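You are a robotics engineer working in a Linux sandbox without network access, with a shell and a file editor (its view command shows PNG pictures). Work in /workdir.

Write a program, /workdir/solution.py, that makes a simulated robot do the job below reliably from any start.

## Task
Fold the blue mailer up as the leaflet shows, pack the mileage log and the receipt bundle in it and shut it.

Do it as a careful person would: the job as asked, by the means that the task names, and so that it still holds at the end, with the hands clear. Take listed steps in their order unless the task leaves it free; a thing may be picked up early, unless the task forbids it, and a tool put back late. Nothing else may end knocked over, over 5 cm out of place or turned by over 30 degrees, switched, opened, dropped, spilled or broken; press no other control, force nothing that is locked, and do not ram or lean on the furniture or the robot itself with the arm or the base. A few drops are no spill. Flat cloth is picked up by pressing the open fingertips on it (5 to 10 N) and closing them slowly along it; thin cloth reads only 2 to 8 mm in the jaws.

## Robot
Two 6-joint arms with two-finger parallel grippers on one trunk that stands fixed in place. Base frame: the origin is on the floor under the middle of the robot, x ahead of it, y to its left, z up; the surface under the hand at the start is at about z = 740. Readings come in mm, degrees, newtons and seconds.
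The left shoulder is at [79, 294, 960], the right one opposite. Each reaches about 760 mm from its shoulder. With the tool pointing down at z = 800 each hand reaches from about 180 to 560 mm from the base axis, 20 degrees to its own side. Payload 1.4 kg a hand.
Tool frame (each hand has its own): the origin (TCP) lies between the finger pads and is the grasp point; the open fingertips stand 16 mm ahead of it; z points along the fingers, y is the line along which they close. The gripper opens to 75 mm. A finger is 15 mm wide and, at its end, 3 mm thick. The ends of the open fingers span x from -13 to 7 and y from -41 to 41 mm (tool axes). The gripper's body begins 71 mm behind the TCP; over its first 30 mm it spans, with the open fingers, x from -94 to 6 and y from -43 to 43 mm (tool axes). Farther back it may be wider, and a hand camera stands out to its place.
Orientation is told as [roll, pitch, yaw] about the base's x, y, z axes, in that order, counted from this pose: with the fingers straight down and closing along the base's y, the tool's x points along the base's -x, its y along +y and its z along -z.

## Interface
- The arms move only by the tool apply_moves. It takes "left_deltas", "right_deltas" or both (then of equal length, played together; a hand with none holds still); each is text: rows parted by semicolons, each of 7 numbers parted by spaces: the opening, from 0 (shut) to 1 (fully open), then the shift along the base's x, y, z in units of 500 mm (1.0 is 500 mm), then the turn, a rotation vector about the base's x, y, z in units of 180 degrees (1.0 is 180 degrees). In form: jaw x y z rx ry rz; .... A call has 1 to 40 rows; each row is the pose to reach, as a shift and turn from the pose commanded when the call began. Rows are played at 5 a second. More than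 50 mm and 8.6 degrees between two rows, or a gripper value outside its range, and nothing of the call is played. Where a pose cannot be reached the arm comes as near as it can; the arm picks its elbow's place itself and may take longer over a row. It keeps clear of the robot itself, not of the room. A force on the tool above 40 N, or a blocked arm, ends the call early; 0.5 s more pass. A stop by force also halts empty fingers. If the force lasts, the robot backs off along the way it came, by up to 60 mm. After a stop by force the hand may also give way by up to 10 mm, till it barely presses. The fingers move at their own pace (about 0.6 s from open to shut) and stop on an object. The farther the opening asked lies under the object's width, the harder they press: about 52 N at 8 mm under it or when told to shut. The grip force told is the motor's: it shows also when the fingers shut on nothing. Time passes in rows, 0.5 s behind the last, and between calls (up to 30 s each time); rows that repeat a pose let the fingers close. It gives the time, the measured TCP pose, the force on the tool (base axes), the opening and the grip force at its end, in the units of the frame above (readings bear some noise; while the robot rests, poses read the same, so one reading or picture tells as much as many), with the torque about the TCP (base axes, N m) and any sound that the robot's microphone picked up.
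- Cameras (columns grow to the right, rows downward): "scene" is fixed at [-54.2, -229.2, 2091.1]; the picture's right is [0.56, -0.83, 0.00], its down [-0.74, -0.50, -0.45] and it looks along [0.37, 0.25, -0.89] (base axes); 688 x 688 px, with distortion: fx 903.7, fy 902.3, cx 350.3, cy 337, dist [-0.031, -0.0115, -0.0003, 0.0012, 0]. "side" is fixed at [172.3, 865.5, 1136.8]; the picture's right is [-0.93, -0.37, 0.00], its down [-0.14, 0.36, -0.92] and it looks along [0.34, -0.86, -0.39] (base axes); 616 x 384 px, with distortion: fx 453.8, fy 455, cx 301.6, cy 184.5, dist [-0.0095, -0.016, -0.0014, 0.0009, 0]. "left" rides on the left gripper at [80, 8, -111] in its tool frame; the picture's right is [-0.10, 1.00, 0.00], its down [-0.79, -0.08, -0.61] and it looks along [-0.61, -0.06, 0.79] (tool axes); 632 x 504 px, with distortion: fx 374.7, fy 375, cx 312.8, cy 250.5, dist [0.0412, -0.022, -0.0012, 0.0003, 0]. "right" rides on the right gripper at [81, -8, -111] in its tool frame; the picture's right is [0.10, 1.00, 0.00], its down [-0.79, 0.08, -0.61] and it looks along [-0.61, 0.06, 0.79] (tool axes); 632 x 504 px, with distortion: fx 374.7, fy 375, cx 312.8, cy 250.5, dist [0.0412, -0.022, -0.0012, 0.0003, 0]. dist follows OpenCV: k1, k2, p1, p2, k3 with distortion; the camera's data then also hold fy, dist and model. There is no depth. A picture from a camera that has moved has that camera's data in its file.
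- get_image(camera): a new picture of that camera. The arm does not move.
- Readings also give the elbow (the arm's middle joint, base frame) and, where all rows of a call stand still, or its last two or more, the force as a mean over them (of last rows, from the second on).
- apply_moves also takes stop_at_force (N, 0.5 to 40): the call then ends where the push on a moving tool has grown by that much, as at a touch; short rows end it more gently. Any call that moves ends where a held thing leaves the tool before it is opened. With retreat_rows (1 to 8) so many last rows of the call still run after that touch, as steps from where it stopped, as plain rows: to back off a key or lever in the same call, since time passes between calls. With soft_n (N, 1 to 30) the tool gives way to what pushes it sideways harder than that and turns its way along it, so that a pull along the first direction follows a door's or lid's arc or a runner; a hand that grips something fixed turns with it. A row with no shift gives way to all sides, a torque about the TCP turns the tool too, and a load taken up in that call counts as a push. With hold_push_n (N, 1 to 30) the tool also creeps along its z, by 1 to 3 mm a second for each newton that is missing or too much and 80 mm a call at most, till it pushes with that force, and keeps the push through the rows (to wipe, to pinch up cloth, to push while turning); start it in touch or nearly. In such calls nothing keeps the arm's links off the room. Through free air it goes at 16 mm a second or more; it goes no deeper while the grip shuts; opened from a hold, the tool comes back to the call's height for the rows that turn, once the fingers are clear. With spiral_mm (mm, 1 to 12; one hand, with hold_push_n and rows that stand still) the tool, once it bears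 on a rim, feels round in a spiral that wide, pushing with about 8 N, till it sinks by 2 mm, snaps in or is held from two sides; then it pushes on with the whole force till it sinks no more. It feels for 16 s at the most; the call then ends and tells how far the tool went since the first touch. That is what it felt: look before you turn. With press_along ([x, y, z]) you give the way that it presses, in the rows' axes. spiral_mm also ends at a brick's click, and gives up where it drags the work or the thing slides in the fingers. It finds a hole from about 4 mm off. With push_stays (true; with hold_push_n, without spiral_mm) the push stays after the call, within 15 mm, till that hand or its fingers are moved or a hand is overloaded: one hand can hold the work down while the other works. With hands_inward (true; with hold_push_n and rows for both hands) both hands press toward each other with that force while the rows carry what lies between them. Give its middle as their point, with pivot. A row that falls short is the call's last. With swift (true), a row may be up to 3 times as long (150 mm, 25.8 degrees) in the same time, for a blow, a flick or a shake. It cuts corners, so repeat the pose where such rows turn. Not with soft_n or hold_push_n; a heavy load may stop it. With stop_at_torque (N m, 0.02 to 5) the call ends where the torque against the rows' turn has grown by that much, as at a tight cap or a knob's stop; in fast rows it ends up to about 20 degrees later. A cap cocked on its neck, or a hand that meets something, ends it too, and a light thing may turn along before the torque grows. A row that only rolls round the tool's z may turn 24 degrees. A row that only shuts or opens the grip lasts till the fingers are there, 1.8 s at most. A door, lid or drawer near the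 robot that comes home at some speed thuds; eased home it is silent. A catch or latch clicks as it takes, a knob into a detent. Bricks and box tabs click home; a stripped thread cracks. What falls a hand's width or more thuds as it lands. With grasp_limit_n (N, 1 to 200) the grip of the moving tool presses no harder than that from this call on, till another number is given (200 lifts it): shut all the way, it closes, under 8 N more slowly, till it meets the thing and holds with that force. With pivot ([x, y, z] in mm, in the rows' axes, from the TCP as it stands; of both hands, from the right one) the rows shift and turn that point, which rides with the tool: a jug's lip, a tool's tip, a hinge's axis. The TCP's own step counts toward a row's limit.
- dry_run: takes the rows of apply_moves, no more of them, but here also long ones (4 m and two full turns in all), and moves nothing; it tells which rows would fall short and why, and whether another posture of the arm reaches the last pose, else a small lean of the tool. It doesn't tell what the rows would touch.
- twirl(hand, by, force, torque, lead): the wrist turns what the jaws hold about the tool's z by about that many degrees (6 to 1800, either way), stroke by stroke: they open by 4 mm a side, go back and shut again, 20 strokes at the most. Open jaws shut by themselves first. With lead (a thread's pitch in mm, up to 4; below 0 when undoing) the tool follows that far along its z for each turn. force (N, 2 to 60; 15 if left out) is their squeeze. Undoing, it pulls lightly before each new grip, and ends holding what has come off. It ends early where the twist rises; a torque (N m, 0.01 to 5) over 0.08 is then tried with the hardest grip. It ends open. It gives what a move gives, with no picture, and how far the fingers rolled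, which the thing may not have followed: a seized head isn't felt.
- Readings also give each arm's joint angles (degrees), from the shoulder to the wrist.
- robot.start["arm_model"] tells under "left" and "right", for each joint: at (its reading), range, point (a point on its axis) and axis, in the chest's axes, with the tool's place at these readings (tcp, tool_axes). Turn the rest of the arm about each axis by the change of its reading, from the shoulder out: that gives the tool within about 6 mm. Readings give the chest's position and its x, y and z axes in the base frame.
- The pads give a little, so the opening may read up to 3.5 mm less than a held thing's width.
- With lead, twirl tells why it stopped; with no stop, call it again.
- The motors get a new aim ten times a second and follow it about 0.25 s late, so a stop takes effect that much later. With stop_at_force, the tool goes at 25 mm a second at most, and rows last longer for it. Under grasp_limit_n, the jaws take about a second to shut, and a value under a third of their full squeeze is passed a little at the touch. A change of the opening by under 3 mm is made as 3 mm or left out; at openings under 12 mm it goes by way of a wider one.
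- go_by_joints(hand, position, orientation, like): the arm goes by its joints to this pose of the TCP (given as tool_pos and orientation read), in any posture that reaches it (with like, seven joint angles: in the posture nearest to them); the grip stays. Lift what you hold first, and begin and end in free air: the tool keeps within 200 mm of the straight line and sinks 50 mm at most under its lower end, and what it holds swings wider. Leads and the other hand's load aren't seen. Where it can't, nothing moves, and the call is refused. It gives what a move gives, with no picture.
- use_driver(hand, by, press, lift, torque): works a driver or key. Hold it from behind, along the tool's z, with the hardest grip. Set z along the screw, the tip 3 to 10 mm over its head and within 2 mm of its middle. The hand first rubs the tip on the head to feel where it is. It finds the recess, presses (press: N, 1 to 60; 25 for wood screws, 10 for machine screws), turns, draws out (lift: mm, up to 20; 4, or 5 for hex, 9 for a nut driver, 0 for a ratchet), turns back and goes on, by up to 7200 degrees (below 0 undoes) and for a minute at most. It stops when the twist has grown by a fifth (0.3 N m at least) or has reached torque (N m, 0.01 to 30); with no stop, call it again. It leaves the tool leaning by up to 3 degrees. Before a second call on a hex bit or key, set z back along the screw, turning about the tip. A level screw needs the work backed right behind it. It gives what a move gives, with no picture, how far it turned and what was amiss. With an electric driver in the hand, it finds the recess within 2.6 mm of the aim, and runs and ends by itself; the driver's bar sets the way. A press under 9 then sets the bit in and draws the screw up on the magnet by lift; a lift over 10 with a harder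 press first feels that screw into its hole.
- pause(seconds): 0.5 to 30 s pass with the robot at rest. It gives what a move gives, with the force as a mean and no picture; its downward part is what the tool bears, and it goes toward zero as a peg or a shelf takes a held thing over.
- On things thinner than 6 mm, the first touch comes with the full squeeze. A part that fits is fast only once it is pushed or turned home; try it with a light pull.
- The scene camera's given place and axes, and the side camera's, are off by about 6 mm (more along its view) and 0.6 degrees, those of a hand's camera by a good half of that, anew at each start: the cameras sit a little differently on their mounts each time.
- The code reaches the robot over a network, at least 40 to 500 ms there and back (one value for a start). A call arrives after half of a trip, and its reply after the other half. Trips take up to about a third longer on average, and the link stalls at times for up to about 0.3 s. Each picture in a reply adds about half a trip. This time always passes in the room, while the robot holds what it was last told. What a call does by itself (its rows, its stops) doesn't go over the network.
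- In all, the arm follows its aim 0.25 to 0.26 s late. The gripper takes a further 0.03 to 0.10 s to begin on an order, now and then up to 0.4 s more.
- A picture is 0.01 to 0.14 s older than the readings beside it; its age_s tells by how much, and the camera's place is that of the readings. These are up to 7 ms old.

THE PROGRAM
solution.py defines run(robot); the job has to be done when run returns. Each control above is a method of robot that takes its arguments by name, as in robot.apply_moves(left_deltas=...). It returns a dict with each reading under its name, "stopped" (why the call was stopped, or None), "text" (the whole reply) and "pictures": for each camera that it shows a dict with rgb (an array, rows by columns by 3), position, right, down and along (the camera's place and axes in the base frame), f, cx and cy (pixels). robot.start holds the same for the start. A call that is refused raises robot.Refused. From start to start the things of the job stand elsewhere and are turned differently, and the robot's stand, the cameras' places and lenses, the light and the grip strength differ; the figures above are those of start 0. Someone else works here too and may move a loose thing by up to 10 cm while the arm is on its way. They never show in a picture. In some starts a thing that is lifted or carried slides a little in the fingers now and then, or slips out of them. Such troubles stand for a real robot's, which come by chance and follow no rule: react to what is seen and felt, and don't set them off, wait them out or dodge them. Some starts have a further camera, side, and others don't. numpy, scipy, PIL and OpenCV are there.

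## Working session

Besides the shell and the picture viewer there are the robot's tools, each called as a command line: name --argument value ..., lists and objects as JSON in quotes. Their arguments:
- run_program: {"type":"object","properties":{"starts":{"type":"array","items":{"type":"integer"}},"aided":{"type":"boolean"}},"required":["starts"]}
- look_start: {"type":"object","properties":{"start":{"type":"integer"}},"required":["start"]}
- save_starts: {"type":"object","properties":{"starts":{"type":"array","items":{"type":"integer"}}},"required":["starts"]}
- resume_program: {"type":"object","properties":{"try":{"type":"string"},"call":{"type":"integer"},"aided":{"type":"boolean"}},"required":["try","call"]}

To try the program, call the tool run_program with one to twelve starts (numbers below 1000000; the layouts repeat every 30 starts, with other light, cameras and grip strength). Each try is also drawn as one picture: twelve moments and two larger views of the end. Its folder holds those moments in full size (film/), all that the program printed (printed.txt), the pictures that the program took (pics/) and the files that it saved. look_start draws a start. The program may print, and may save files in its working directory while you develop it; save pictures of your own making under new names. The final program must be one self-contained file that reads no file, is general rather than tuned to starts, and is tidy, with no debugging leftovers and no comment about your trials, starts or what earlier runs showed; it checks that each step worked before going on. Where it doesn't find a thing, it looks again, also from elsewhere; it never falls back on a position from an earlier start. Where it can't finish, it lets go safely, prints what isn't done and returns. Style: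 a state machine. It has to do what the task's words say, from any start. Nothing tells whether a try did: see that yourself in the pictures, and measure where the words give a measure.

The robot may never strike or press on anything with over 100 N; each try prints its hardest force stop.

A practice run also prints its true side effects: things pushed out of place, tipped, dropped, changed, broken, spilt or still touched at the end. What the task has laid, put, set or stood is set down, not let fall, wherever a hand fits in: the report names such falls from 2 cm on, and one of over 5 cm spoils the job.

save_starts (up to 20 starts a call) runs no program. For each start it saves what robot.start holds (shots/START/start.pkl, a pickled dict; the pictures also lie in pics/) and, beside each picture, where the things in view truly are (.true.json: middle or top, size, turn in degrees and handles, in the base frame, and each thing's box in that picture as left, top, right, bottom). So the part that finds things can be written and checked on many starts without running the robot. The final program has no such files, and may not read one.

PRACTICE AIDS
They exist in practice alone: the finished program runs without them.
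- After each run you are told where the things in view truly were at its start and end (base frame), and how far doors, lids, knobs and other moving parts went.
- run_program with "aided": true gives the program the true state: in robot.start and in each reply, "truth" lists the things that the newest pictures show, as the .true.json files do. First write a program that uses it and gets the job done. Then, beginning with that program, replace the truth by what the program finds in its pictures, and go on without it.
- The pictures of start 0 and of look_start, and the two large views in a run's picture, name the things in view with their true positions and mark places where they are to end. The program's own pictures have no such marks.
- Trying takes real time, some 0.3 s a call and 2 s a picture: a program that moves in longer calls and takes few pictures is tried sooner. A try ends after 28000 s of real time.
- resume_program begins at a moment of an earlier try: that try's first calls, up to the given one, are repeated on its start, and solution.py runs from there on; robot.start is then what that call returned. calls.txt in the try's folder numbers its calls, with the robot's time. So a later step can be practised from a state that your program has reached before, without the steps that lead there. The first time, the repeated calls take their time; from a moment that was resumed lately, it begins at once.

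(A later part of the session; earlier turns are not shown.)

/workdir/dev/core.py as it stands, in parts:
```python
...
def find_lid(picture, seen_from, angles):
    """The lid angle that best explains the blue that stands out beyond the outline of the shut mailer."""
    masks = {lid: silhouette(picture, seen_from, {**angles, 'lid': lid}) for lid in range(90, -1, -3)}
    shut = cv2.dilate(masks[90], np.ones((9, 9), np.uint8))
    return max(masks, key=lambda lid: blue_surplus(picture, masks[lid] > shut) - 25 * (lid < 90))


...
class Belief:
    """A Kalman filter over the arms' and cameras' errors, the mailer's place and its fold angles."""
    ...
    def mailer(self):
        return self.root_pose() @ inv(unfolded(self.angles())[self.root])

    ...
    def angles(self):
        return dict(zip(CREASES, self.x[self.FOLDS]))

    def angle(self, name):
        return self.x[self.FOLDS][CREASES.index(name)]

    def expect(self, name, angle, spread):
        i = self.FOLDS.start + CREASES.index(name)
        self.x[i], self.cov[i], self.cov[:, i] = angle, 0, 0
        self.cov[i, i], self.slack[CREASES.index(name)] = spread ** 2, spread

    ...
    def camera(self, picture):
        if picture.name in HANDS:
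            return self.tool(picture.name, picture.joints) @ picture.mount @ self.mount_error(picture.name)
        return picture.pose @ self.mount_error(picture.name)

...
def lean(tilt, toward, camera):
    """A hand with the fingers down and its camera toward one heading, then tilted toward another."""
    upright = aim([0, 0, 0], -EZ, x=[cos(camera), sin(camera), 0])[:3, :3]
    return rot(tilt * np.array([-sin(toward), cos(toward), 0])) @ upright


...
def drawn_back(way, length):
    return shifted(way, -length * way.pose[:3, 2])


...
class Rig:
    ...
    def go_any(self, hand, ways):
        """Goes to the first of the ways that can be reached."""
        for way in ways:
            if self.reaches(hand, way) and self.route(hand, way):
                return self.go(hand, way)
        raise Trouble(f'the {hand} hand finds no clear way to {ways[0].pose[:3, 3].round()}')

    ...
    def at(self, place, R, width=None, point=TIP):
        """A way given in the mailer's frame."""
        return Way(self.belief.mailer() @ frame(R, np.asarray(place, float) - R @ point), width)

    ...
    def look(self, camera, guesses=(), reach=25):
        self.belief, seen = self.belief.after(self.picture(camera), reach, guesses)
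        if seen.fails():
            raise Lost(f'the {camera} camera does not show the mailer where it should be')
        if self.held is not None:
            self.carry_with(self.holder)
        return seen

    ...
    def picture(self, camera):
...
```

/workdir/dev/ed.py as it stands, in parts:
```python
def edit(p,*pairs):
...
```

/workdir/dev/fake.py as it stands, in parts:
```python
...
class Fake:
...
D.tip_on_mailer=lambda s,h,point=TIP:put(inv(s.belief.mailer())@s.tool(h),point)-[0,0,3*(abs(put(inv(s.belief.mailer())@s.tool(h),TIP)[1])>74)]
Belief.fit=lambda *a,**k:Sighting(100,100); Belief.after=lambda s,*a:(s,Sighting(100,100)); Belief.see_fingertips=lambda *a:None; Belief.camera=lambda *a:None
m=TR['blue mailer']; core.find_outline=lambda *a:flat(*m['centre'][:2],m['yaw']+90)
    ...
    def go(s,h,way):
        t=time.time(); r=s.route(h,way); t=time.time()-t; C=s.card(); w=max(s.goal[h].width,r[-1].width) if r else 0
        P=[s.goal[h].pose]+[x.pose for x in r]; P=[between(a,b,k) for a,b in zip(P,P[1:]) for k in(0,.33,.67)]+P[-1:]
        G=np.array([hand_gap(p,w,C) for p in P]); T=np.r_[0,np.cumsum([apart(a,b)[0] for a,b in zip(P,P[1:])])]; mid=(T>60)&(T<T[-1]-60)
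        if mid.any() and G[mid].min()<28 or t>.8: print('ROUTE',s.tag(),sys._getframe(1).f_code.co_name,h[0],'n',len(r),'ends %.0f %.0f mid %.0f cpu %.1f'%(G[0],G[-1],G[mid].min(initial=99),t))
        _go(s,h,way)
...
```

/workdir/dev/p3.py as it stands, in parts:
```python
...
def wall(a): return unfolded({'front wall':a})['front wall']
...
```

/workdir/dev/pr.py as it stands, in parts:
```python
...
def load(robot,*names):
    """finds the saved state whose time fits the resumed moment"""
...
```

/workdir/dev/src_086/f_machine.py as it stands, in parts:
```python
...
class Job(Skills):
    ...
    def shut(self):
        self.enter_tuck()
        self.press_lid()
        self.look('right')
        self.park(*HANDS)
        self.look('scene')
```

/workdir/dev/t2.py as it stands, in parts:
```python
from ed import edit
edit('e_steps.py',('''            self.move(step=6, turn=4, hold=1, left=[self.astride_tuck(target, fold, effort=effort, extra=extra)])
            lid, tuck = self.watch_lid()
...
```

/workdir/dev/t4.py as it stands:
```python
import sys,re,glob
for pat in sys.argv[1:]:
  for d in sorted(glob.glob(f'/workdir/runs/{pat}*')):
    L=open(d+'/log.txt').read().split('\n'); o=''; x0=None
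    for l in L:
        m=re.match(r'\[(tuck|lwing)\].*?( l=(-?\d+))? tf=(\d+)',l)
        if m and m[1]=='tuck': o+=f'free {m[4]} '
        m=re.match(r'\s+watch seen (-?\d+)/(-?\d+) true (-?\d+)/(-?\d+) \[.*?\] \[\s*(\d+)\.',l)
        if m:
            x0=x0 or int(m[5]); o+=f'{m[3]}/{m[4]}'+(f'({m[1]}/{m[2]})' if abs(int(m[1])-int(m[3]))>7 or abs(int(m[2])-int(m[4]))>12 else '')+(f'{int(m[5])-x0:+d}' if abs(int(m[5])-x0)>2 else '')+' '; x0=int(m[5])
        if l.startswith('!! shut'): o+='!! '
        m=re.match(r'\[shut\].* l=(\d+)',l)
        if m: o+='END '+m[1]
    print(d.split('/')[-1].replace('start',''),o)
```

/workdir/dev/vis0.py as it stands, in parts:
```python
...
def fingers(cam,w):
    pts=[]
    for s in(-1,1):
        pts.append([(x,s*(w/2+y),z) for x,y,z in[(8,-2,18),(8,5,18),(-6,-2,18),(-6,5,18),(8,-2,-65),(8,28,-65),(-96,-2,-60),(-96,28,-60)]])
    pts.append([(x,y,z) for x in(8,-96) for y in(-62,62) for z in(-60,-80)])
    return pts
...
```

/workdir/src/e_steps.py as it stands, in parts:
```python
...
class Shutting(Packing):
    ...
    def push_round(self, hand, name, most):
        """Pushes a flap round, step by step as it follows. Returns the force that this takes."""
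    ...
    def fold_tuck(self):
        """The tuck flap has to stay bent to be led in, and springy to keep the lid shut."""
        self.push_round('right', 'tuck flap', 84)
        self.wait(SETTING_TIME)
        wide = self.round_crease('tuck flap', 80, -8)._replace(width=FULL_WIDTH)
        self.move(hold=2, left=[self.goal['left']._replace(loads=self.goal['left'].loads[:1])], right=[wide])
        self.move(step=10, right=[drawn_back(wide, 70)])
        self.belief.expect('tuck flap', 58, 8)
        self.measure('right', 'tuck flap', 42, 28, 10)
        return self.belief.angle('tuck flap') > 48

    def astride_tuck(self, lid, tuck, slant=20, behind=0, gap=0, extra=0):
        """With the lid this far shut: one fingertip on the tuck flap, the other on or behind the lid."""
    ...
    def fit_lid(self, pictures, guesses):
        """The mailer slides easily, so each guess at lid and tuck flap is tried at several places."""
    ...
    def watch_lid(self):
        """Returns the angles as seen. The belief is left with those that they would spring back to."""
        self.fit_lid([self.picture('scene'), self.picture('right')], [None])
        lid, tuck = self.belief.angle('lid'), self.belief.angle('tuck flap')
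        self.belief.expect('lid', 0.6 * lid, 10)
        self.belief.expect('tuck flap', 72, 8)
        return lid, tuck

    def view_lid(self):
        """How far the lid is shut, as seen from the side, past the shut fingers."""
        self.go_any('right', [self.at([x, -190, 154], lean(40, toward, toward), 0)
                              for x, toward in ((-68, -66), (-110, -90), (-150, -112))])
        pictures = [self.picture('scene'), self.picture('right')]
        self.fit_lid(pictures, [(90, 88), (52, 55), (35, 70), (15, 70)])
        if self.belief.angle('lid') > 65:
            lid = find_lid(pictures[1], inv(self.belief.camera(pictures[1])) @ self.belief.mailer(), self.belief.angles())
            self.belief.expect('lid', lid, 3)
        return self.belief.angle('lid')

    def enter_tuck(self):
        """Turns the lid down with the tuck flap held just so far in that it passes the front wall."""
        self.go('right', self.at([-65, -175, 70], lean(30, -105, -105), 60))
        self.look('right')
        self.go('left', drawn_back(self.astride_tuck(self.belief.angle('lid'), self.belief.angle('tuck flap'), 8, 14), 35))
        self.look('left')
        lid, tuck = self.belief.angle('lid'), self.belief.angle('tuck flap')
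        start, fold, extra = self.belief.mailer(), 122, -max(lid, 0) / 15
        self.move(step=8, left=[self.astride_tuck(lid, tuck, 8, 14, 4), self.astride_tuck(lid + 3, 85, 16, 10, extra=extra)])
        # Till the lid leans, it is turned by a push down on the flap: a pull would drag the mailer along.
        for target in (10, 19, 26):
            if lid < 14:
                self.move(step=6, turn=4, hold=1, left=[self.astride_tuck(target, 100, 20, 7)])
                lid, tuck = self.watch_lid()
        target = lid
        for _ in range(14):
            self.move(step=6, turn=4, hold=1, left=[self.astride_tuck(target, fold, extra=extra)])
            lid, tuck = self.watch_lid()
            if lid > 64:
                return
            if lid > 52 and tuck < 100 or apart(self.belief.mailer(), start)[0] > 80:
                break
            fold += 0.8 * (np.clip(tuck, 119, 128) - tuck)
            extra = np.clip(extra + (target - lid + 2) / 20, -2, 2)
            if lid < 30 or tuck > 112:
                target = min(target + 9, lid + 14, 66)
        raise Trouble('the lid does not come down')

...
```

```bash
cd /workdir/dev; python3 - <<'E'
from ed import edit
edit('e_steps.py',
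("        self.fit_lid([self.picture('scene'), self.picture('right')], [None])","        self.fit_lid([self.picture('right'), self.picture('scene')], [None])"),
(("    def view_lid(self):","        self.go('left', drawn_back(self.astride_tuck("),'''    def face_lid(self):
        """The right camera looks at the mailer from low down at its side, past the shut fingers."""
        self.go_any('right', [self.at([x, -175, 85], lean(tilt, toward, toward - 90), 0)
                              for x, tilt, toward in ((-10, 58, -100), (-30, 50, -110), (10, 45, -85), (-50, 35, -125))])

    def view_lid(self):
        """How far the lid is shut."""
        self.face_lid()
        pictures = [self.picture('right'), self.picture('scene')]
        self.fit_lid(pictures, [(90, 88), (52, 55), (35, 70), (15, 70)])
        if self.belief.angle('lid') > 65:
            lid = find_lid(pictures[0], inv(self.belief.camera(pictures[0])) @ self.belief.mailer(), self.belief.angles())
            self.belief.expect('lid', lid, 3)
        return self.belief.angle('lid')

    def enter_tuck(self):
        """Turns the lid down with the tuck flap held just so far in that it passes the front wall."""
        self.face_lid()
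        self.look('right')
'''),
("""        for target in (10, 19, 26):
            if lid < 14:""","""        for target in (10, 19, 27, 34):
            if lid < 20:"""),
("        target = lid\n        for _ in range(14):","        target = lid + 2\n        for _ in range(14):"),
("self.push_round('right', 'tuck flap', 84)","self.push_round('right', 'tuck flap', 81)"))
s=open('fake.py').read()
s=s.replace("Belief.camera=lambda *a:None","Belief.camera=lambda *a:None; Belief.overlap=lambda *a:0")
open('fake.py','w').write(s)
E
python3 mk.py; python3 fake.py 2>&1 | tail -3; cat > exp.py <<'E'
from pr import *
def run(robot):
    g=load(robot,'152_')
    g.react=lambda s,t:print('TROUBLE',t)
    g.run(g.work)
E
```

```text
shut t=761 gap 555
The mailer is folded, packed and shut.
cpu 8.2
```

resume_program --try "152_start62" --call 335 --aided true

```text
start 62: the program ran to its end; ended at 860 s after 40 calls; force stops 0; side effects: none; picture: runs/153_start62/film.png
truly, at the start (base frame, mm): blue mailer middle [271.0, 93.0, 741.0], turned -75.0 degrees; mileage log middle [469.0, -384.0, 752.0], turned -115.0 degrees; blue mailer inside top [275.0, 94.0, 743.0], turned -75.0 degrees; receipt bundle middle [381.0, -336.0, 752.0], turned -124.0 degrees; blue mailer left inner wall middle [226.0, 259.0, 741.0], turned to -0.0 degrees (shut 90.0, open 0.0); blue mailer left wall top middle [234.0, 230.0, 741.0], turned to -0.0 degrees (shut 90.0, open 0.0); blue mailer left back ear middle [315.0, 208.0, 741.0], turned to 0.0 degrees (shut 90.0, open 0.0); blue mailer left lid wing middle [389.0, 220.0, 741.0], turned to 0.0 degrees (shut 90.0, open 0.0); blue mailer left outer wall middle [242.0, 200.0, 741.0], turned to -0.0 degrees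 (shut 90.0, open 0.0); blue mailer left front ear middle [175.0, 170.0, 741.0], turned to -0.0 degrees (shut 90.0, open 0.0); records tray middle [425.0, -360.0, 745.0], turned -119.0 degrees; blue mailer back wall middle [343.0, 112.0, 741.0], turned to -0.0 degrees (shut 90.0, open 0.0); blue mailer lid middle [413.0, 131.0, 741.0], turned to -0.0 degrees (shut 90.0, open 0.0); blue mailer tuck flap middle [479.0, 149.0, 741.0], turned to -0.0 degrees (shut 90.0, open 0.0); blue mailer front wall middle [200.0, 74.0, 741.0], turned to 0.0 degrees (shut 90.0, open 0.0); blue mailer right lid wing middle [437.0, 43.0, 741.0], turned to 0.0 degrees (shut 90.0, open 0.0)
truly, at the end (base frame, mm): blue mailer middle [400.0, 131.0, 741.0], turned -82.0 degrees; mileage log middle [411.0, 125.0, 751.0], turned 96.0 degrees; blue mailer inside top [404.0, 131.0, 743.0], turned -82.0 degrees; receipt bundle middle [403.0, 129.0, 767.0], turned -81.0 degrees; records tray middle [425.0, -360.0, 745.0], turned -119.0 degrees; blue mailer left wall top middle [389.0, 210.0, 796.0], turned to 90.9 degrees (shut 90.0, open 0.0); blue mailer left front ear middle [363.0, 206.0, 768.0], turned to 89.4 degrees (shut 90.0, open 0.0); blue mailer left outer wall middle [389.0, 214.0, 769.0], turned to 89.5 degrees (shut 90.0, open 0.0); blue mailer left inner wall middle [390.0, 206.0, 770.0], turned to 88.3 degrees (shut 90.0, open 0.0); blue mailer left lid wing middle [392.0, 201.0, 775.0], turned to 93.6 degrees (shut 90.0, open 0.0); blue mailer left back ear middle [415.0, 214.0, 767.0], turned to 89.4 degrees (shut 90.0, open 0.0); blue mailer lid middle [401.0, 131.0, 794.0], turned to 91.5 degrees (shut 90.0, open 0.0); blue mailer front wall middle [354.0, 124.0, 769.0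], turned to 89.1 degrees (shut 90.0, open 0.0); blue mailer tuck flap middle [357.0, 125.0, 768.0], turned to 88.0 degrees (shut 90.0, open 0.0); blue mailer back wall middle [446.0, 137.0, 769.0], turned to 91.4 degrees (shut 90.0, open 0.0); blue mailer right wall top middle [411.0, 51.0, 796.0], turned to 94.5 degrees (shut 90.0, open 0.0)
truly, parts that move: blue mailer left inner wall turns from 90 (shut) to 0 (open) degrees: -0 at the start, -0.1 to 111.4 on the way, 88.3 at the end; blue mailer left wall top turns from 90 (shut) to 0 (open) degrees: -0 at the start, -2.4 to 99.1 on the way, 90.9 at the end; blue mailer left back ear turns from 90 (shut) to 0 (open) degrees: 0 at the start, -62 to 154.9 on the way, 89.4 at the end; blue mailer left lid wing turns from 90 (shut) to 0 (open) degrees: 0 at the start, -1.2 to 162.2 on the way, 93.6 at the end; blue mailer left outer wall turns from 90 (shut) to 0 (open) degrees: -0 at the start, -3.3 to 90.5 on the way, 89.5 at the end; blue mailer left front ear turns from 90 (shut) to 0 (open) degrees: -0 at the start, -0 to 158.8 on the way, 89.4 at the end; blue mailer back wall turns from 90 (shut) to 0 (open) degrees: -0 at the start, -0.2 to 155.3 on the way, 91.4 at the end; blue mailer lid turns from 90 (shut) to 0 (open) degrees: -0 at the start, -3 to 91.5 on the way, 91.5 at the end
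```

```bash
cd /workdir/dev; python3 t4.py 153; cut -c1-100 ../runs/153*/log.txt; python3 ov.py 153:84 86 90 94 98 $(ls ../runs/153*/ | grep 'right.pkl' | tail -1 | cut -c6-8)
```

```text
153_62 14/100 23/101 27/102 36/118 47/124 56/125 62/123+3 69/121+5 END 92
loaded 152_start62 pre_shut 1.0
CP pre_shut call 335 t 783.0
  look 84 right 116/137 at [392.2 141.1 741.5] 9 tilt 0 fw=87 bw=89 tf=57 lfe=90 lbe=90 llw=86 low=9
  look 85 left 69/81 at [395.  137.5 741.5] 9 tilt 0 fw=89 bw=90 tf=60 lfe=90 lbe=90 llw=92 low=90 l
  watch seen 17/98 true 14/100 [394.7 137.6] [393. 130.] w 44.7 F [1.4, 0.2, 3.8]
  watch seen 20/98 true 23/101 [394.7 138.2] [393. 130.] w 44.7 F [0.8, 0.6, 2.8]
  watch seen 29/97 true 27/102 [394.5 138.5] [393. 130.] w 44.7 F [0.9, -0.5, 2.9]
  watch seen 36/114 true 36/118 [394.1 138.5] [393. 130.] w 33.2 F [0.0, -0.7, 4.5]
  watch seen 48/118 true 47/124 [394.5 138.8] [393. 130.] w 31.5 F [-0.2, 0.1, 4.4]
  watch seen 56/120 true 56/125 [395.  138.6] [394. 130.] w 31.7 F [-0.6, 0.5, 2.5]
  watch seen 62/120 true 62/123 [396.6 138.6] [397. 130.] w 31.5 F [-1.9, 0.5, 2.8]
  watch seen 69/120 true 69/121 [401.3 138.8] [402. 131.] w 31.5 F [0.2, -0.3, 1.5]
[shut] t=860 box [400, 131, 741] 8 tilt 0 fw=89 bw=91 l=92 tf=88 lfe=89 lbe=89 llw=94 low=90 lwt=91 
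The mailer is folded, packed and shut.
```

View /workdir/pics/v.png

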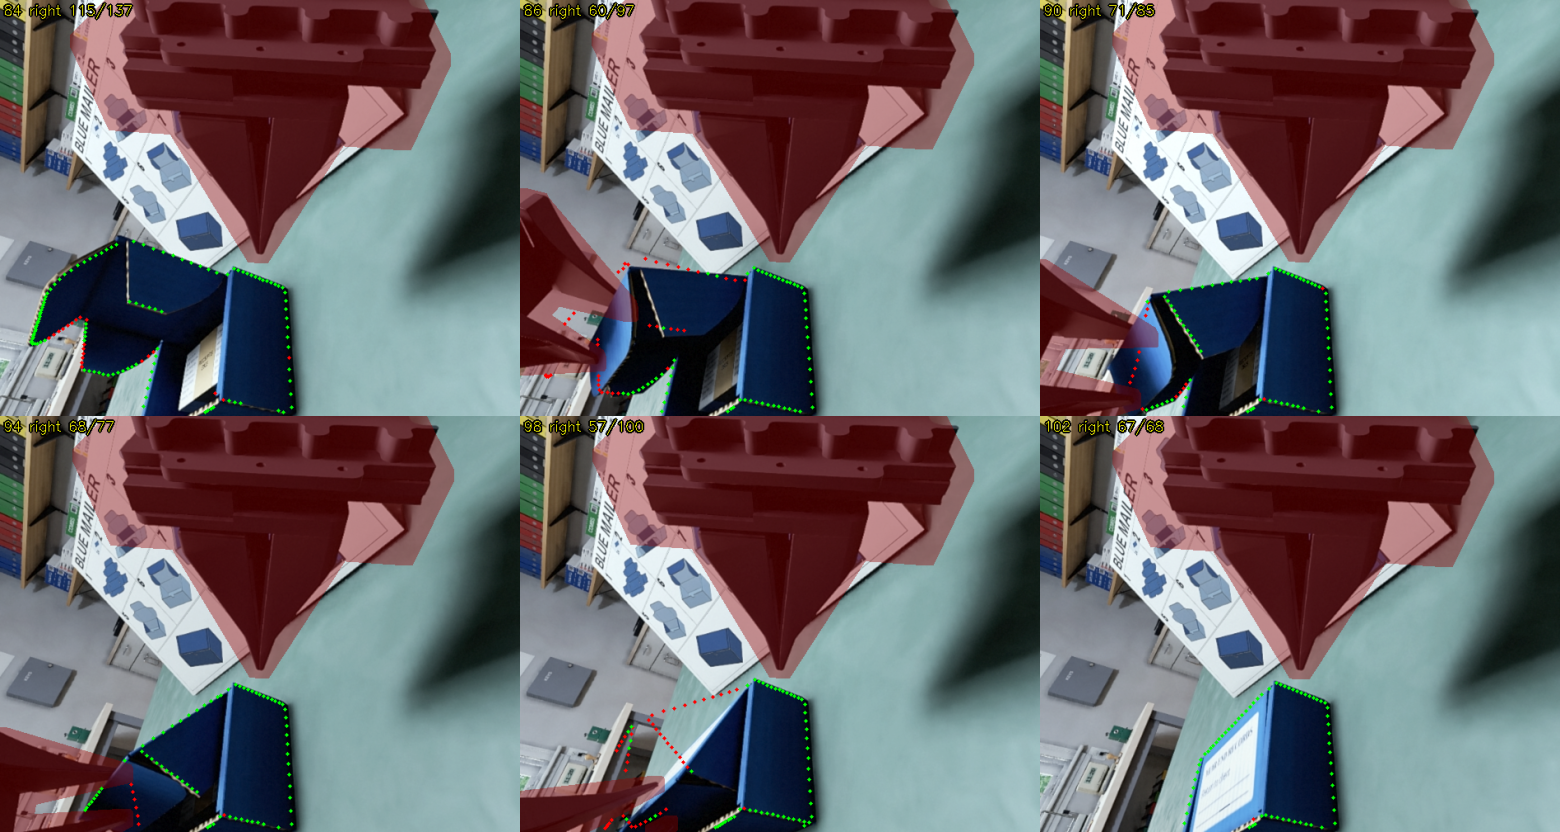

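```bash
cd /workdir/dev; python3 - <<'E'
from ed import edit
edit('e_steps.py',
("""[self.at([x, -175, 85], lean(tilt, toward, toward - 90), 0)
                              for x, tilt, toward in ((-10, 58, -100), (-30, 50, -110), (10, 45, -85), (-50, 35, -125))])""",
"""[self.at([x, -220, 95], lean(tilt, toward, toward - 90), 0)
                              for x, tilt, toward in ((-25, 58, -90), (-70, 55, -102), (30, 45, -80), (-120, 45, -120))])"""))
E
python3 mk.py; python3 fake.py 2>&1 | tail -3
```

```text
shut t=759 gap 555
The mailer is folded, packed and shut.
cpu 7.2
```

resume_program --try "152_start66" --call 318 --aided true

```text
start 66: the program ran to its end; ended at 849 s after 43 calls; force stops 0; side effects: none; picture: runs/154_start66/film.png
truly, at the start (base frame, mm): blue mailer middle [276.0, 176.0, 741.0], turned -83.0 degrees; mileage log middle [407.0, -218.0, 752.0], turned 10.0 degrees; blue mailer inside top [280.0, 177.0, 743.0], turned -83.0 degrees; receipt bundle middle [417.0, -318.0, 752.0], turned 1.0 degrees; blue mailer back wall middle [349.0, 186.0, 741.0], turned to -0.0 degrees (shut 90.0, open 0.0); blue mailer lid middle [421.0, 195.0, 741.0], turned to -0.0 degrees (shut 90.0, open 0.0); blue mailer right back ear middle [360.0, 86.0, 741.0], turned to 0.0 degrees (shut 90.0, open 0.0); blue mailer right lid wing middle [433.0, 104.0, 741.0], turned to 0.0 degrees (shut 90.0, open 0.0); blue mailer left back ear middle [335.0, 285.0, 741.0], turned to 0.0 degrees (shut 90.0, open 0.0); blue mailer right outer wall middle [290.0, 66.0, 741.0], turned to -0.0 degrees (shut 90.0, open 0.0); blue mailer left lid wing middle [410.0, 286.0, 741.0], turned to 0.0 degrees (shut 90.0, open 0.0); blue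 mailer tuck flap middle [489.0, 203.0, 741.0], turned to -0.0 degrees (shut 90.0, open 0.0); blue mailer right wall top middle [294.0, 36.0, 741.0], turned to -0.0 degrees (shut 90.0, open 0.0); blue mailer left outer wall middle [262.0, 287.0, 741.0], turned to -0.0 degrees (shut 90.0, open 0.0); blue mailer front wall middle [203.0, 167.0, 741.0], turned to 0.0 degrees (shut 90.0, open 0.0); blue mailer right front ear middle [217.0, 68.0, 741.0], turned to -0.0 degrees (shut 90.0, open 0.0)
truly, at the end (base frame, mm): blue mailer middle [381.0, 136.0, 741.0], turned -80.0 degrees; mileage log middle [389.0, 142.0, 751.0], turned 101.0 degrees; blue mailer inside top [385.0, 137.0, 743.0], turned -80.0 degrees; receipt bundle middle [389.0, 141.0, 767.0], turned 101.0 degrees; blue mailer left wall top middle [367.0, 215.0, 797.0], turned to 74.6 degrees (shut 90.0, open 0.0); blue mailer left front ear middle [340.0, 210.0, 768.0], turned to 89.4 degrees (shut 90.0, open 0.0); blue mailer left outer wall middle [366.0, 218.0, 769.0], turned to 89.7 degrees (shut 90.0, open 0.0); records tray middle [412.0, -268.0, 745.0], turned 6.0 degrees; blue mailer left inner wall middle [367.0, 211.0, 772.0], turned to 104.4 degrees (shut 90.0, open 0.0); blue mailer left lid wing middle [370.0, 205.0, 775.0], turned to 95.9 degrees (shut 90.0, open 0.0); blue mailer left back ear middle [392.0, 220.0, 767.0], turned to 89.4 degrees (shut 90.0, open 0.0); blue mailer lid middle [381.0, 136.0, 794.0], turned to 91.5 degrees (shut 90.0, open 0.0); blue mailer front wall middle [335.0, 128.0, 769.0], turned to 89.1 degrees (shut 90.0, open 0.0); blue mailer tuck flap middle [338.0, 128.0, 768.0], turned to 88.0 degrees (shut 90.0, open 0.0); blue mailer back wall middle [426.0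, 144.0, 769.0], turned to 91.4 degrees (shut 90.0, open 0.0); blue mailer right wall top middle [395.0, 57.0, 796.0], turned to 94.8 degrees (shut 90.0, open 0.0)
truly, parts that move: blue mailer back wall turns from 90 (shut) to 0 (open) degrees: -0 at the start, -0.2 to 153.5 on the way, 91.4 at the end; blue mailer lid turns from 90 (shut) to 0 (open) degrees: -0 at the start, -2.3 to 91.5 on the way, 91.5 at the end; blue mailer right back ear turns from 90 (shut) to 0 (open) degrees: 0 at the start, -53.9 to 157.7 on the way, 89.4 at the end; blue mailer right lid wing turns from 90 (shut) to 0 (open) degrees: 0 at the start, -1.3 to 151 on the way, 89.4 at the end; blue mailer left back ear turns from 90 (shut) to 0 (open) degrees: 0 at the start, -53.9 to 152.1 on the way, 89.4 at the end; blue mailer right outer wall turns from 90 (shut) to 0 (open) degrees: -0 at the start, -0.2 to 90.5 on the way, 89.5 at the end; blue mailer left lid wing turns from 90 (shut) to 0 (open) degrees: 0 at the start, 0 to 162.2 on the way, 95.9 at the end; blue mailer tuck flap turns from 90 (shut) to 0 (open) degrees: -0 at the start, -0 to 129.9 on the way, 88 at the end
```

resume_program --try "152_start65" --call 315 --aided true

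```text
start 65: the program ran to its end; ended at 771 s after 43 calls; force stops 0; side effects: none; picture: runs/155_start65/film.png
truly, at the start (base frame, mm): blue mailer middle [296.0, 148.0, 741.0], turned -56.0 degrees; mileage log middle [379.0, -169.0, 752.0], turned -4.0 degrees; blue mailer inside top [300.0, 150.0, 743.0], turned -56.0 degrees; receipt bundle middle [365.0, -268.0, 752.0], turned -13.0 degrees; blue mailer right outer wall middle [359.0, 57.0, 741.0], turned to -0.0 degrees (shut 90.0, open 0.0); blue mailer right front ear middle [293.0, 25.0, 741.0], turned to -0.0 degrees (shut 90.0, open 0.0); blue mailer front wall middle [236.0, 107.0, 741.0], turned to 0.0 degrees (shut 90.0, open 0.0); blue mailer right wall top middle [377.0, 31.0, 741.0], turned to -0.0 degrees (shut 90.0, open 0.0); blue mailer right back ear middle [413.0, 107.0, 741.0], turned to 0.0 degrees (shut 90.0, open 0.0); blue mailer back wall middle [358.0, 190.0, 741.0], turned to -0.0 degrees (shut 90.0, open 0.0); blue mailer right inner wall middle [394.0, 7.0, 741.0], turned to -0.0 degrees (shut 90.0, open 0.0); blue mailer right lid wing middle [469.0, 155.0, 741.0], turned to 0.0 degrees (shut 90.0, open 0.0); blue mailer left outer wall middle [234.0, 240.0, 741.0], turned to -0.0 degrees (shut 90.0, open 0.0); blue mailer left front ear middle [180.0, 190.0, 741.0], turned to -0.0 degrees (shut 90.0, open 0.0); blue mailer lid middle [417.0, 231.0, 741.0], turned to -0.0 degrees (shut 90.0, open 0.0); blue mailer left back ear middle [300.0, 272.0, 741.0], turned to 0.0 degrees (shut 90.0, open 0.0)
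truly, at the end (base frame, mm): blue mailer middle [370.0, 133.0, 741.0], turned -78.0 degrees; mileage log middle [381.0, 128.0, 751.0], turned 101.0 degrees; blue mailer inside top [374.0, 133.0, 743.0], turned -78.0 degrees; receipt bundle middle [376.0, 130.0, 767.0], turned 101.0 degrees; blue mailer left wall top middle [354.0, 211.0, 796.0], turned to 92.9 degrees (shut 90.0, open 0.0); blue mailer left outer wall middle [354.0, 214.0, 769.0], turned to 89.5 degrees (shut 90.0, open 0.0); blue mailer left front ear middle [328.0, 206.0, 768.0], turned to 89.4 degrees (shut 90.0, open 0.0); blue mailer left inner wall middle [355.0, 207.0, 769.0], turned to 86.3 degrees (shut 90.0, open 0.0); blue mailer left lid wing middle [357.0, 203.0, 775.0], turned to 90.6 degrees (shut 90.0, open 0.0); blue mailer left back ear middle [380.0, 216.0, 767.0], turned to 89.4 degrees (shut 90.0, open 0.0); records tray middle [372.0, -219.0, 745.0], turned -8.0 degrees; blue mailer lid middle [371.0, 133.0, 794.0], turned to 91.4 degrees (shut 90.0, open 0.0); blue mailer front wall middle [324.0, 123.0, 769.0], turned to 89.1 degrees (shut 90.0, open 0.0); blue mailer tuck flap middle [327.0, 124.0, 768.0], turned to 88.1 degrees (shut 90.0, open 0.0); blue mailer back wall middle [415.0, 142.0, 769.0], turned to 91.4 degrees (shut 90.0, open 0.0); blue mailer right wall top middle [387.0, 54.0, 796.0], turned to 94.3 degrees (shut 90.0, open 0.0)
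truly, parts that move: blue mailer right outer wall turns from 90 (shut) to 0 (open) degrees: -0 at the start, -1.4 to 90.4 on the way, 89.5 at the end; blue mailer right front ear turns from 90 (shut) to 0 (open) degrees: -0 at the start, -0 to 158 on the way, 89.4 at the end; blue mailer front wall turns from 90 (shut) to 0 (open) degrees: 0 at the start, 0 to 101.3 on the way, 89.1 at the end; blue mailer right wall top turns from 90 (shut) to 0 (open) degrees: -0 at the start, -0 to 99.4 on the way, 94.3 at the end; blue mailer right back ear turns from 90 (shut) to 0 (open) degrees: 0 at the start, -64.7 to 152.3 on the way, 89.4 at the end; blue mailer back wall turns from 90 (shut) to 0 (open) degrees: -0 at the start, -0.5 to 156 on the way, 91.4 at the end; blue mailer right inner wall turns from 90 (shut) to 0 (open) degrees: -0 at the start, -0 to 109.7 on the way, 85 at the end; blue mailer right lid wing turns from 90 (shut) to 0 (open) degrees: 0 at the start, 0 to 157.5 on the way, 92.9 at the end
```

resume_program --try "152_start59" --call 344 --aided true

```text
start 59: the program ran to its end; ended at 867 s after 37 calls; force stops 0; side effects: none; picture: runs/156_start59/film.png
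truly, at the start (base frame, mm): blue mailer middle [325.0, 24.0, 741.0], turned -96.0 degrees; mileage log middle [409.0, -328.0, 752.0], turned -48.0 degrees; blue mailer inside top [329.0, 23.0, 743.0], turned -96.0 degrees; receipt bundle middle [331.0, -390.0, 752.0], turned -57.0 degrees; blue mailer front wall middle [251.0, 32.0, 741.0], turned to 0.0 degrees (shut 90.0, open 0.0); blue mailer right inner wall middle [306.0, -147.0, 741.0], turned to -0.0 degrees (shut 90.0, open 0.0); blue mailer right front ear middle [242.0, -68.0, 741.0], turned to -0.0 degrees (shut 90.0, open 0.0); records tray middle [370.0, -359.0, 745.0], turned -52.0 degrees; blue mailer right outer wall middle [312.0, -87.0, 741.0], turned to -0.0 degrees (shut 90.0, open 0.0); blue mailer right wall top middle [309.0, -117.0, 741.0], turned to -0.0 degrees (shut 90.0, open 0.0); blue mailer left front ear middle [264.0, 131.0, 741.0], turned to -0.0 degrees (shut 90.0, open 0.0); blue mailer back wall middle [398.0, 15.0, 741.0], turned to -0.0 degrees (shut 90.0, open 0.0); blue mailer left outer wall middle [337.0, 134.0, 741.0], turned to -0.0 degrees (shut 90.0, open 0.0); blue mailer right back ear middle [386.0, -84.0, 741.0], turned to 0.0 degrees (shut 90.0, open 0.0); blue mailer left wall top middle [340.0, 165.0, 741.0], turned to -0.0 degrees (shut 90.0, open 0.0); blue mailer left back ear middle [408.0, 115.0, 741.0], turned to 0.0 degrees (shut 90.0, open 0.0)
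truly, at the end (base frame, mm): blue mailer middle [391.0, 139.0, 741.0], turned -80.0 degrees; mileage log middle [401.0, 138.0, 751.0], turned 100.0 degrees; blue mailer inside top [395.0, 140.0, 743.0], turned -80.0 degrees; receipt bundle middle [394.0, 139.0, 767.0], turned 100.0 degrees; records tray middle [370.0, -359.0, 745.0], turned -52.0 degrees; blue mailer left wall top middle [377.0, 218.0, 796.0], turned to 92.6 degrees (shut 90.0, open 0.0); blue mailer left front ear middle [351.0, 214.0, 768.0], turned to 89.4 degrees (shut 90.0, open 0.0); blue mailer left outer wall middle [377.0, 222.0, 769.0], turned to 89.5 degrees (shut 90.0, open 0.0); blue mailer left inner wall middle [378.0, 215.0, 770.0], turned to 86.7 degrees (shut 90.0, open 0.0); blue mailer left lid wing middle [380.0, 210.0, 775.0], turned to 91.9 degrees (shut 90.0, open 0.0); blue mailer left back ear middle [403.0, 223.0, 767.0], turned to 89.4 degrees (shut 90.0, open 0.0); blue mailer lid middle [391.0, 139.0, 794.0], turned to 91.5 degrees (shut 90.0, open 0.0); blue mailer front wall middle [345.0, 131.0, 769.0], turned to 89.1 degrees (shut 90.0, open 0.0); blue mailer tuck flap middle [348.0, 132.0, 768.0], turned to 88.0 degrees (shut 90.0, open 0.0); blue mailer back wall middle [436.0, 147.0, 769.0], turned to 91.4 degrees (shut 90.0, open 0.0); blue mailer right wall top middle [405.0, 60.0, 796.0], turned to 94.7 degrees (shut 90.0, open 0.0)
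truly, parts that move: blue mailer front wall turns from 90 (shut) to 0 (open) degrees: 0 at the start, -0.8 to 96.4 on the way, 89.1 at the end; blue mailer right inner wall turns from 90 (shut) to 0 (open) degrees: -0 at the start, -0.7 to 110.6 on the way, 84.6 at the end; blue mailer right front ear turns from 90 (shut) to 0 (open) degrees: -0 at the start, -0 to 165.4 on the way, 89.4 at the end; blue mailer right outer wall turns from 90 (shut) to 0 (open) degrees: -0 at the start, -0.4 to 90.5 on the way, 89.5 at the end; blue mailer right wall top turns from 90 (shut) to 0 (open) degrees: -0 at the start, -0 to 99.2 on the way, 94.7 at the end; blue mailer left front ear turns from 90 (shut) to 0 (open) degrees: -0 at the start, -1 to 158 on the way, 89.4 at the end; blue mailer back wall turns from 90 (shut) to 0 (open) degrees: -0 at the start, -0.7 to 158.5 on the way, 91.4 at the end; blue mailer left outer wall turns from 90 (shut) to 0 (open) degrees: -0 at the start, -2.4 to 90.4 on the way, 89.5 at the end
```

```bash
cd /workdir/dev; python3 t4.py 154 155 156; grep -h 'watch\|TROU' ../runs/15[456]*/log.txt | cut -c8-70 | paste - - ; grep -h '^\[llock\|^\[rlock\|^\[log\|^\[rraise' ../runs/152_start66/log.txt; grep 'seat\|flat\|>>' ../runs/152_start66/log.txt | cut -c1-120 | head -24
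```

```text
154_66 11/105 13/109 18/112 18/127-4 26/130 35/129 45/129 57/127 69/124 END 92
155_65 12/103 14/109 19/111 15/133-5 24/136 32/136 44/134 56/132-4 66/130 END 91
156_59 13/104 20/104 26/104 31/122 42/124 51/124 60/124 END 92
 seen 12/104 true 11/105 [391.9 138.2] [388. 137.] w 44.2 F [1.	 seen 15/105 true 13/109 [392.4 138.9] [388. 137.] w 44.2 F [1.
 seen 21/108 true 18/112 [392.2 139.2] [388. 137.] w 44.3 F [1.	 seen 20/124 true 18/127 [388.5 137.7] [384. 136.] w 33.4 F [-1
 seen 29/126 true 26/130 [388.4 138.1] [384. 136.] w 33.4 F [0.	 seen 38/126 true 35/129 [388.4 138.3] [384. 136.] w 33.6 F [0.
 seen 47/124 true 45/129 [388.1 137.8] [384. 136.] w 33.8 F [3.	 seen 59/122 true 57/127 [387.9 137.7] [384. 136.] w 33.7 F [-0
 seen 70/116 true 69/124 [388.2 137.5] [384. 136.] w 33.7 F [0.	 seen 13/103 true 12/103 [392.1 138.6] [388. 130.] w 44.5 F [1.
 seen 17/105 true 14/109 [392.9 138.2] [388. 130.] w 44.5 F [1.	 seen 22/106 true 19/111 [393.3 138.5] [388. 130.] w 44.5 F [2.
 seen 21/128 true 15/133 [389.3 136.9] [383. 129.] w 30.9 F [-0	 seen 29/130 true 24/136 [388.4 137.3] [383. 129.] w 31.5 F [1.
 seen 37/130 true 32/136 [387.2 137.1] [382. 129.] w 32.0 F [2.	 seen 47/128 true 44/134 [384.2 136.7] [381. 129.] w 33.0 F [4.
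 seen 59/125 true 56/132 [380.7 136.9] [377. 129.] w 33.0 F [1.	 seen 68/121 true 66/130 [378.6 138.3] [375. 130.] w 33.0 F [2.
 seen 7/104 true 13/104 [392.9 137.9] [390. 139.] w 44.3 F [1.7	 seen 15/103 true 20/104 [392.5 138. ] [390. 139.] w 44.0 F [-0
 seen 29/102 true 26/104 [392.2 137.6] [390. 139.] w 44.0 F [0.	 seen 36/118 true 31/122 [392.  137.8] [390. 139.] w 31.6 F [-1
 seen 46/122 true 42/124 [392.3 137.8] [390. 139.] w 31.6 F [2.	 seen 57/121 true 51/124 [392.7 137.8] [391. 139.] w 31.6 F [0.
 seen 65/123 true 60/124 [392.  137.5] [391. 139.] w 31.6 F [-1	
[llock] t=342 box [365, 237, 742] 3 tilt 0 fw=88 bw=89 lfe=89 lbe=89 low=90 lwt=95 liw=85 row=1
[rraise] t=456 box [349, 141, 742] 2 tilt 0 fw=89 bw=89 l=-1 tf=1 lfe=90 lbe=90 low=90 lwt=74 liw=107 rfe=93 rlw=-1
[rlock] t=508 box [348, 140, 742] 1 tilt 0 fw=89 lfe=90 lbe=90 low=90 lwt=74 liw=106 rfe=89 rbe=89 rlw=-1 row=90 rwt=95 riw=84
[log] t=563 box [345, 139, 742] 1 tilt 0 fw=89 bw=89 l=-1 tf=1 lfe=89 lbe=89 low=90 lwt=74 liw=104 rwt=95
  flat left t=326.0 cmd=6.0 w=8.6 G=33.8 Fz=-6.5 tip=[-19.9  83.4  26.8] clicks=0
   >> 332.2 ['heard: click']
  seat left t=332.2 cmd=10.0 w=9.6 G=2.4 Fz=3.7 tip=[-5.1 81.  19. ] clicks=1
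  flat right t=484.4 cmd=6.0 w=14.6 G=53.9 Fz=0.2 tip=[-13.8 -76.2  33.7] clicks=1
  flat right t=489.4 cmd=6.0 w=8.6 G=34.5 Fz=-1.6 tip=[-13.6 -79.4  27.7] clicks=1
   >> 496.4 ['heard: click']
  seat right t=496.4 cmd=10.0 w=9.6 G=1.7 Fz=3.0 tip=[ -7.  -82.2  11.2] clicks=2
```

```bash
cd /workdir; ls; ls dev | head -100; wc -l src/*.py; cat bo; cat dev/exp.py
```

```text
bo
dev
last
lg
ll
pics
runs
shots
solution.py
src
start0
__pycache__
allfake.sh
avg.py
body.py
cal22.pkl
calfit.py
calfit2.py
calre.py
clear.py
core.py
core086.py
core111.py
core118.py
dbg.py
design.py
dv.py
e1.py
e_steps_136.py
e_steps_141.py
e_steps_147.py
ed.py
ev1.py
ev2.py
ev3.py
exp.py
exp_right.py
expo.pkl
fa.py
fake.py
fitk.py
ho2.py
ho3.py
inhand.py
it1.py
it2.py
it3.py
it4.py
itemcases.pkl
items.py
lagfit.py
lagfit2.py
lagfit3.py
lay.py
ld1.py
ld2.py
ld3.py
ld4.py
ld5.py
ld6.py
lib.py
lid1.py
lid2.py
logcases.pkl
logrect.py
lr2.py
lr3.py
lr4.py
mk.py
o1.py
o2.py
o3.py
o4.py
o5.py
o6.py
o7.py
o8.py
opt.py
ov.py
p1.py
p2.py
p3.py
p4.py
pk1.py
pk2.py
pp.py
pr.py
q1.py
rect.py
sc2.py
sc3.py
sc4.py
scan.sh
sheet.py
src_086
src_093
src_104
src_110
src_111
src_118
src_122
src_142
src_152
stub.py
t1.py
t10.py
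t11.py
t12.py
t13.py
t14.py
t15.py
   165 src/a_geom.py
   147 src/b_mailer.py
   370 src/c_vision.py
    47 src/c_witems.py
   351 src/d_rig.py
   890 src/e_steps.py
   115 src/f_machine.py
  2085 total
#!/bin/bash
for r in /workdir/runs/$1_*; do echo == $(basename $r) $(grep '^\[shut\]' $r/log.txt | tail -1 | grep -o 't=[0-9]* \| l=[0-9]*' | tr -d '\n'); grep -v '^  look\|^CP\|^\[\|^  flat\|^  seat\|^  item\|^  held\|^  watch\|^The mailer is' $r/log.txt | grep -v "heard: click'\]" | cut -c1-170 | head -${2:-10}; done
from pr import *
def run(robot):
    g=load(robot,'152_')
    g.react=lambda s,t:print('TROUBLE',t)
    g.run(g.work)
```

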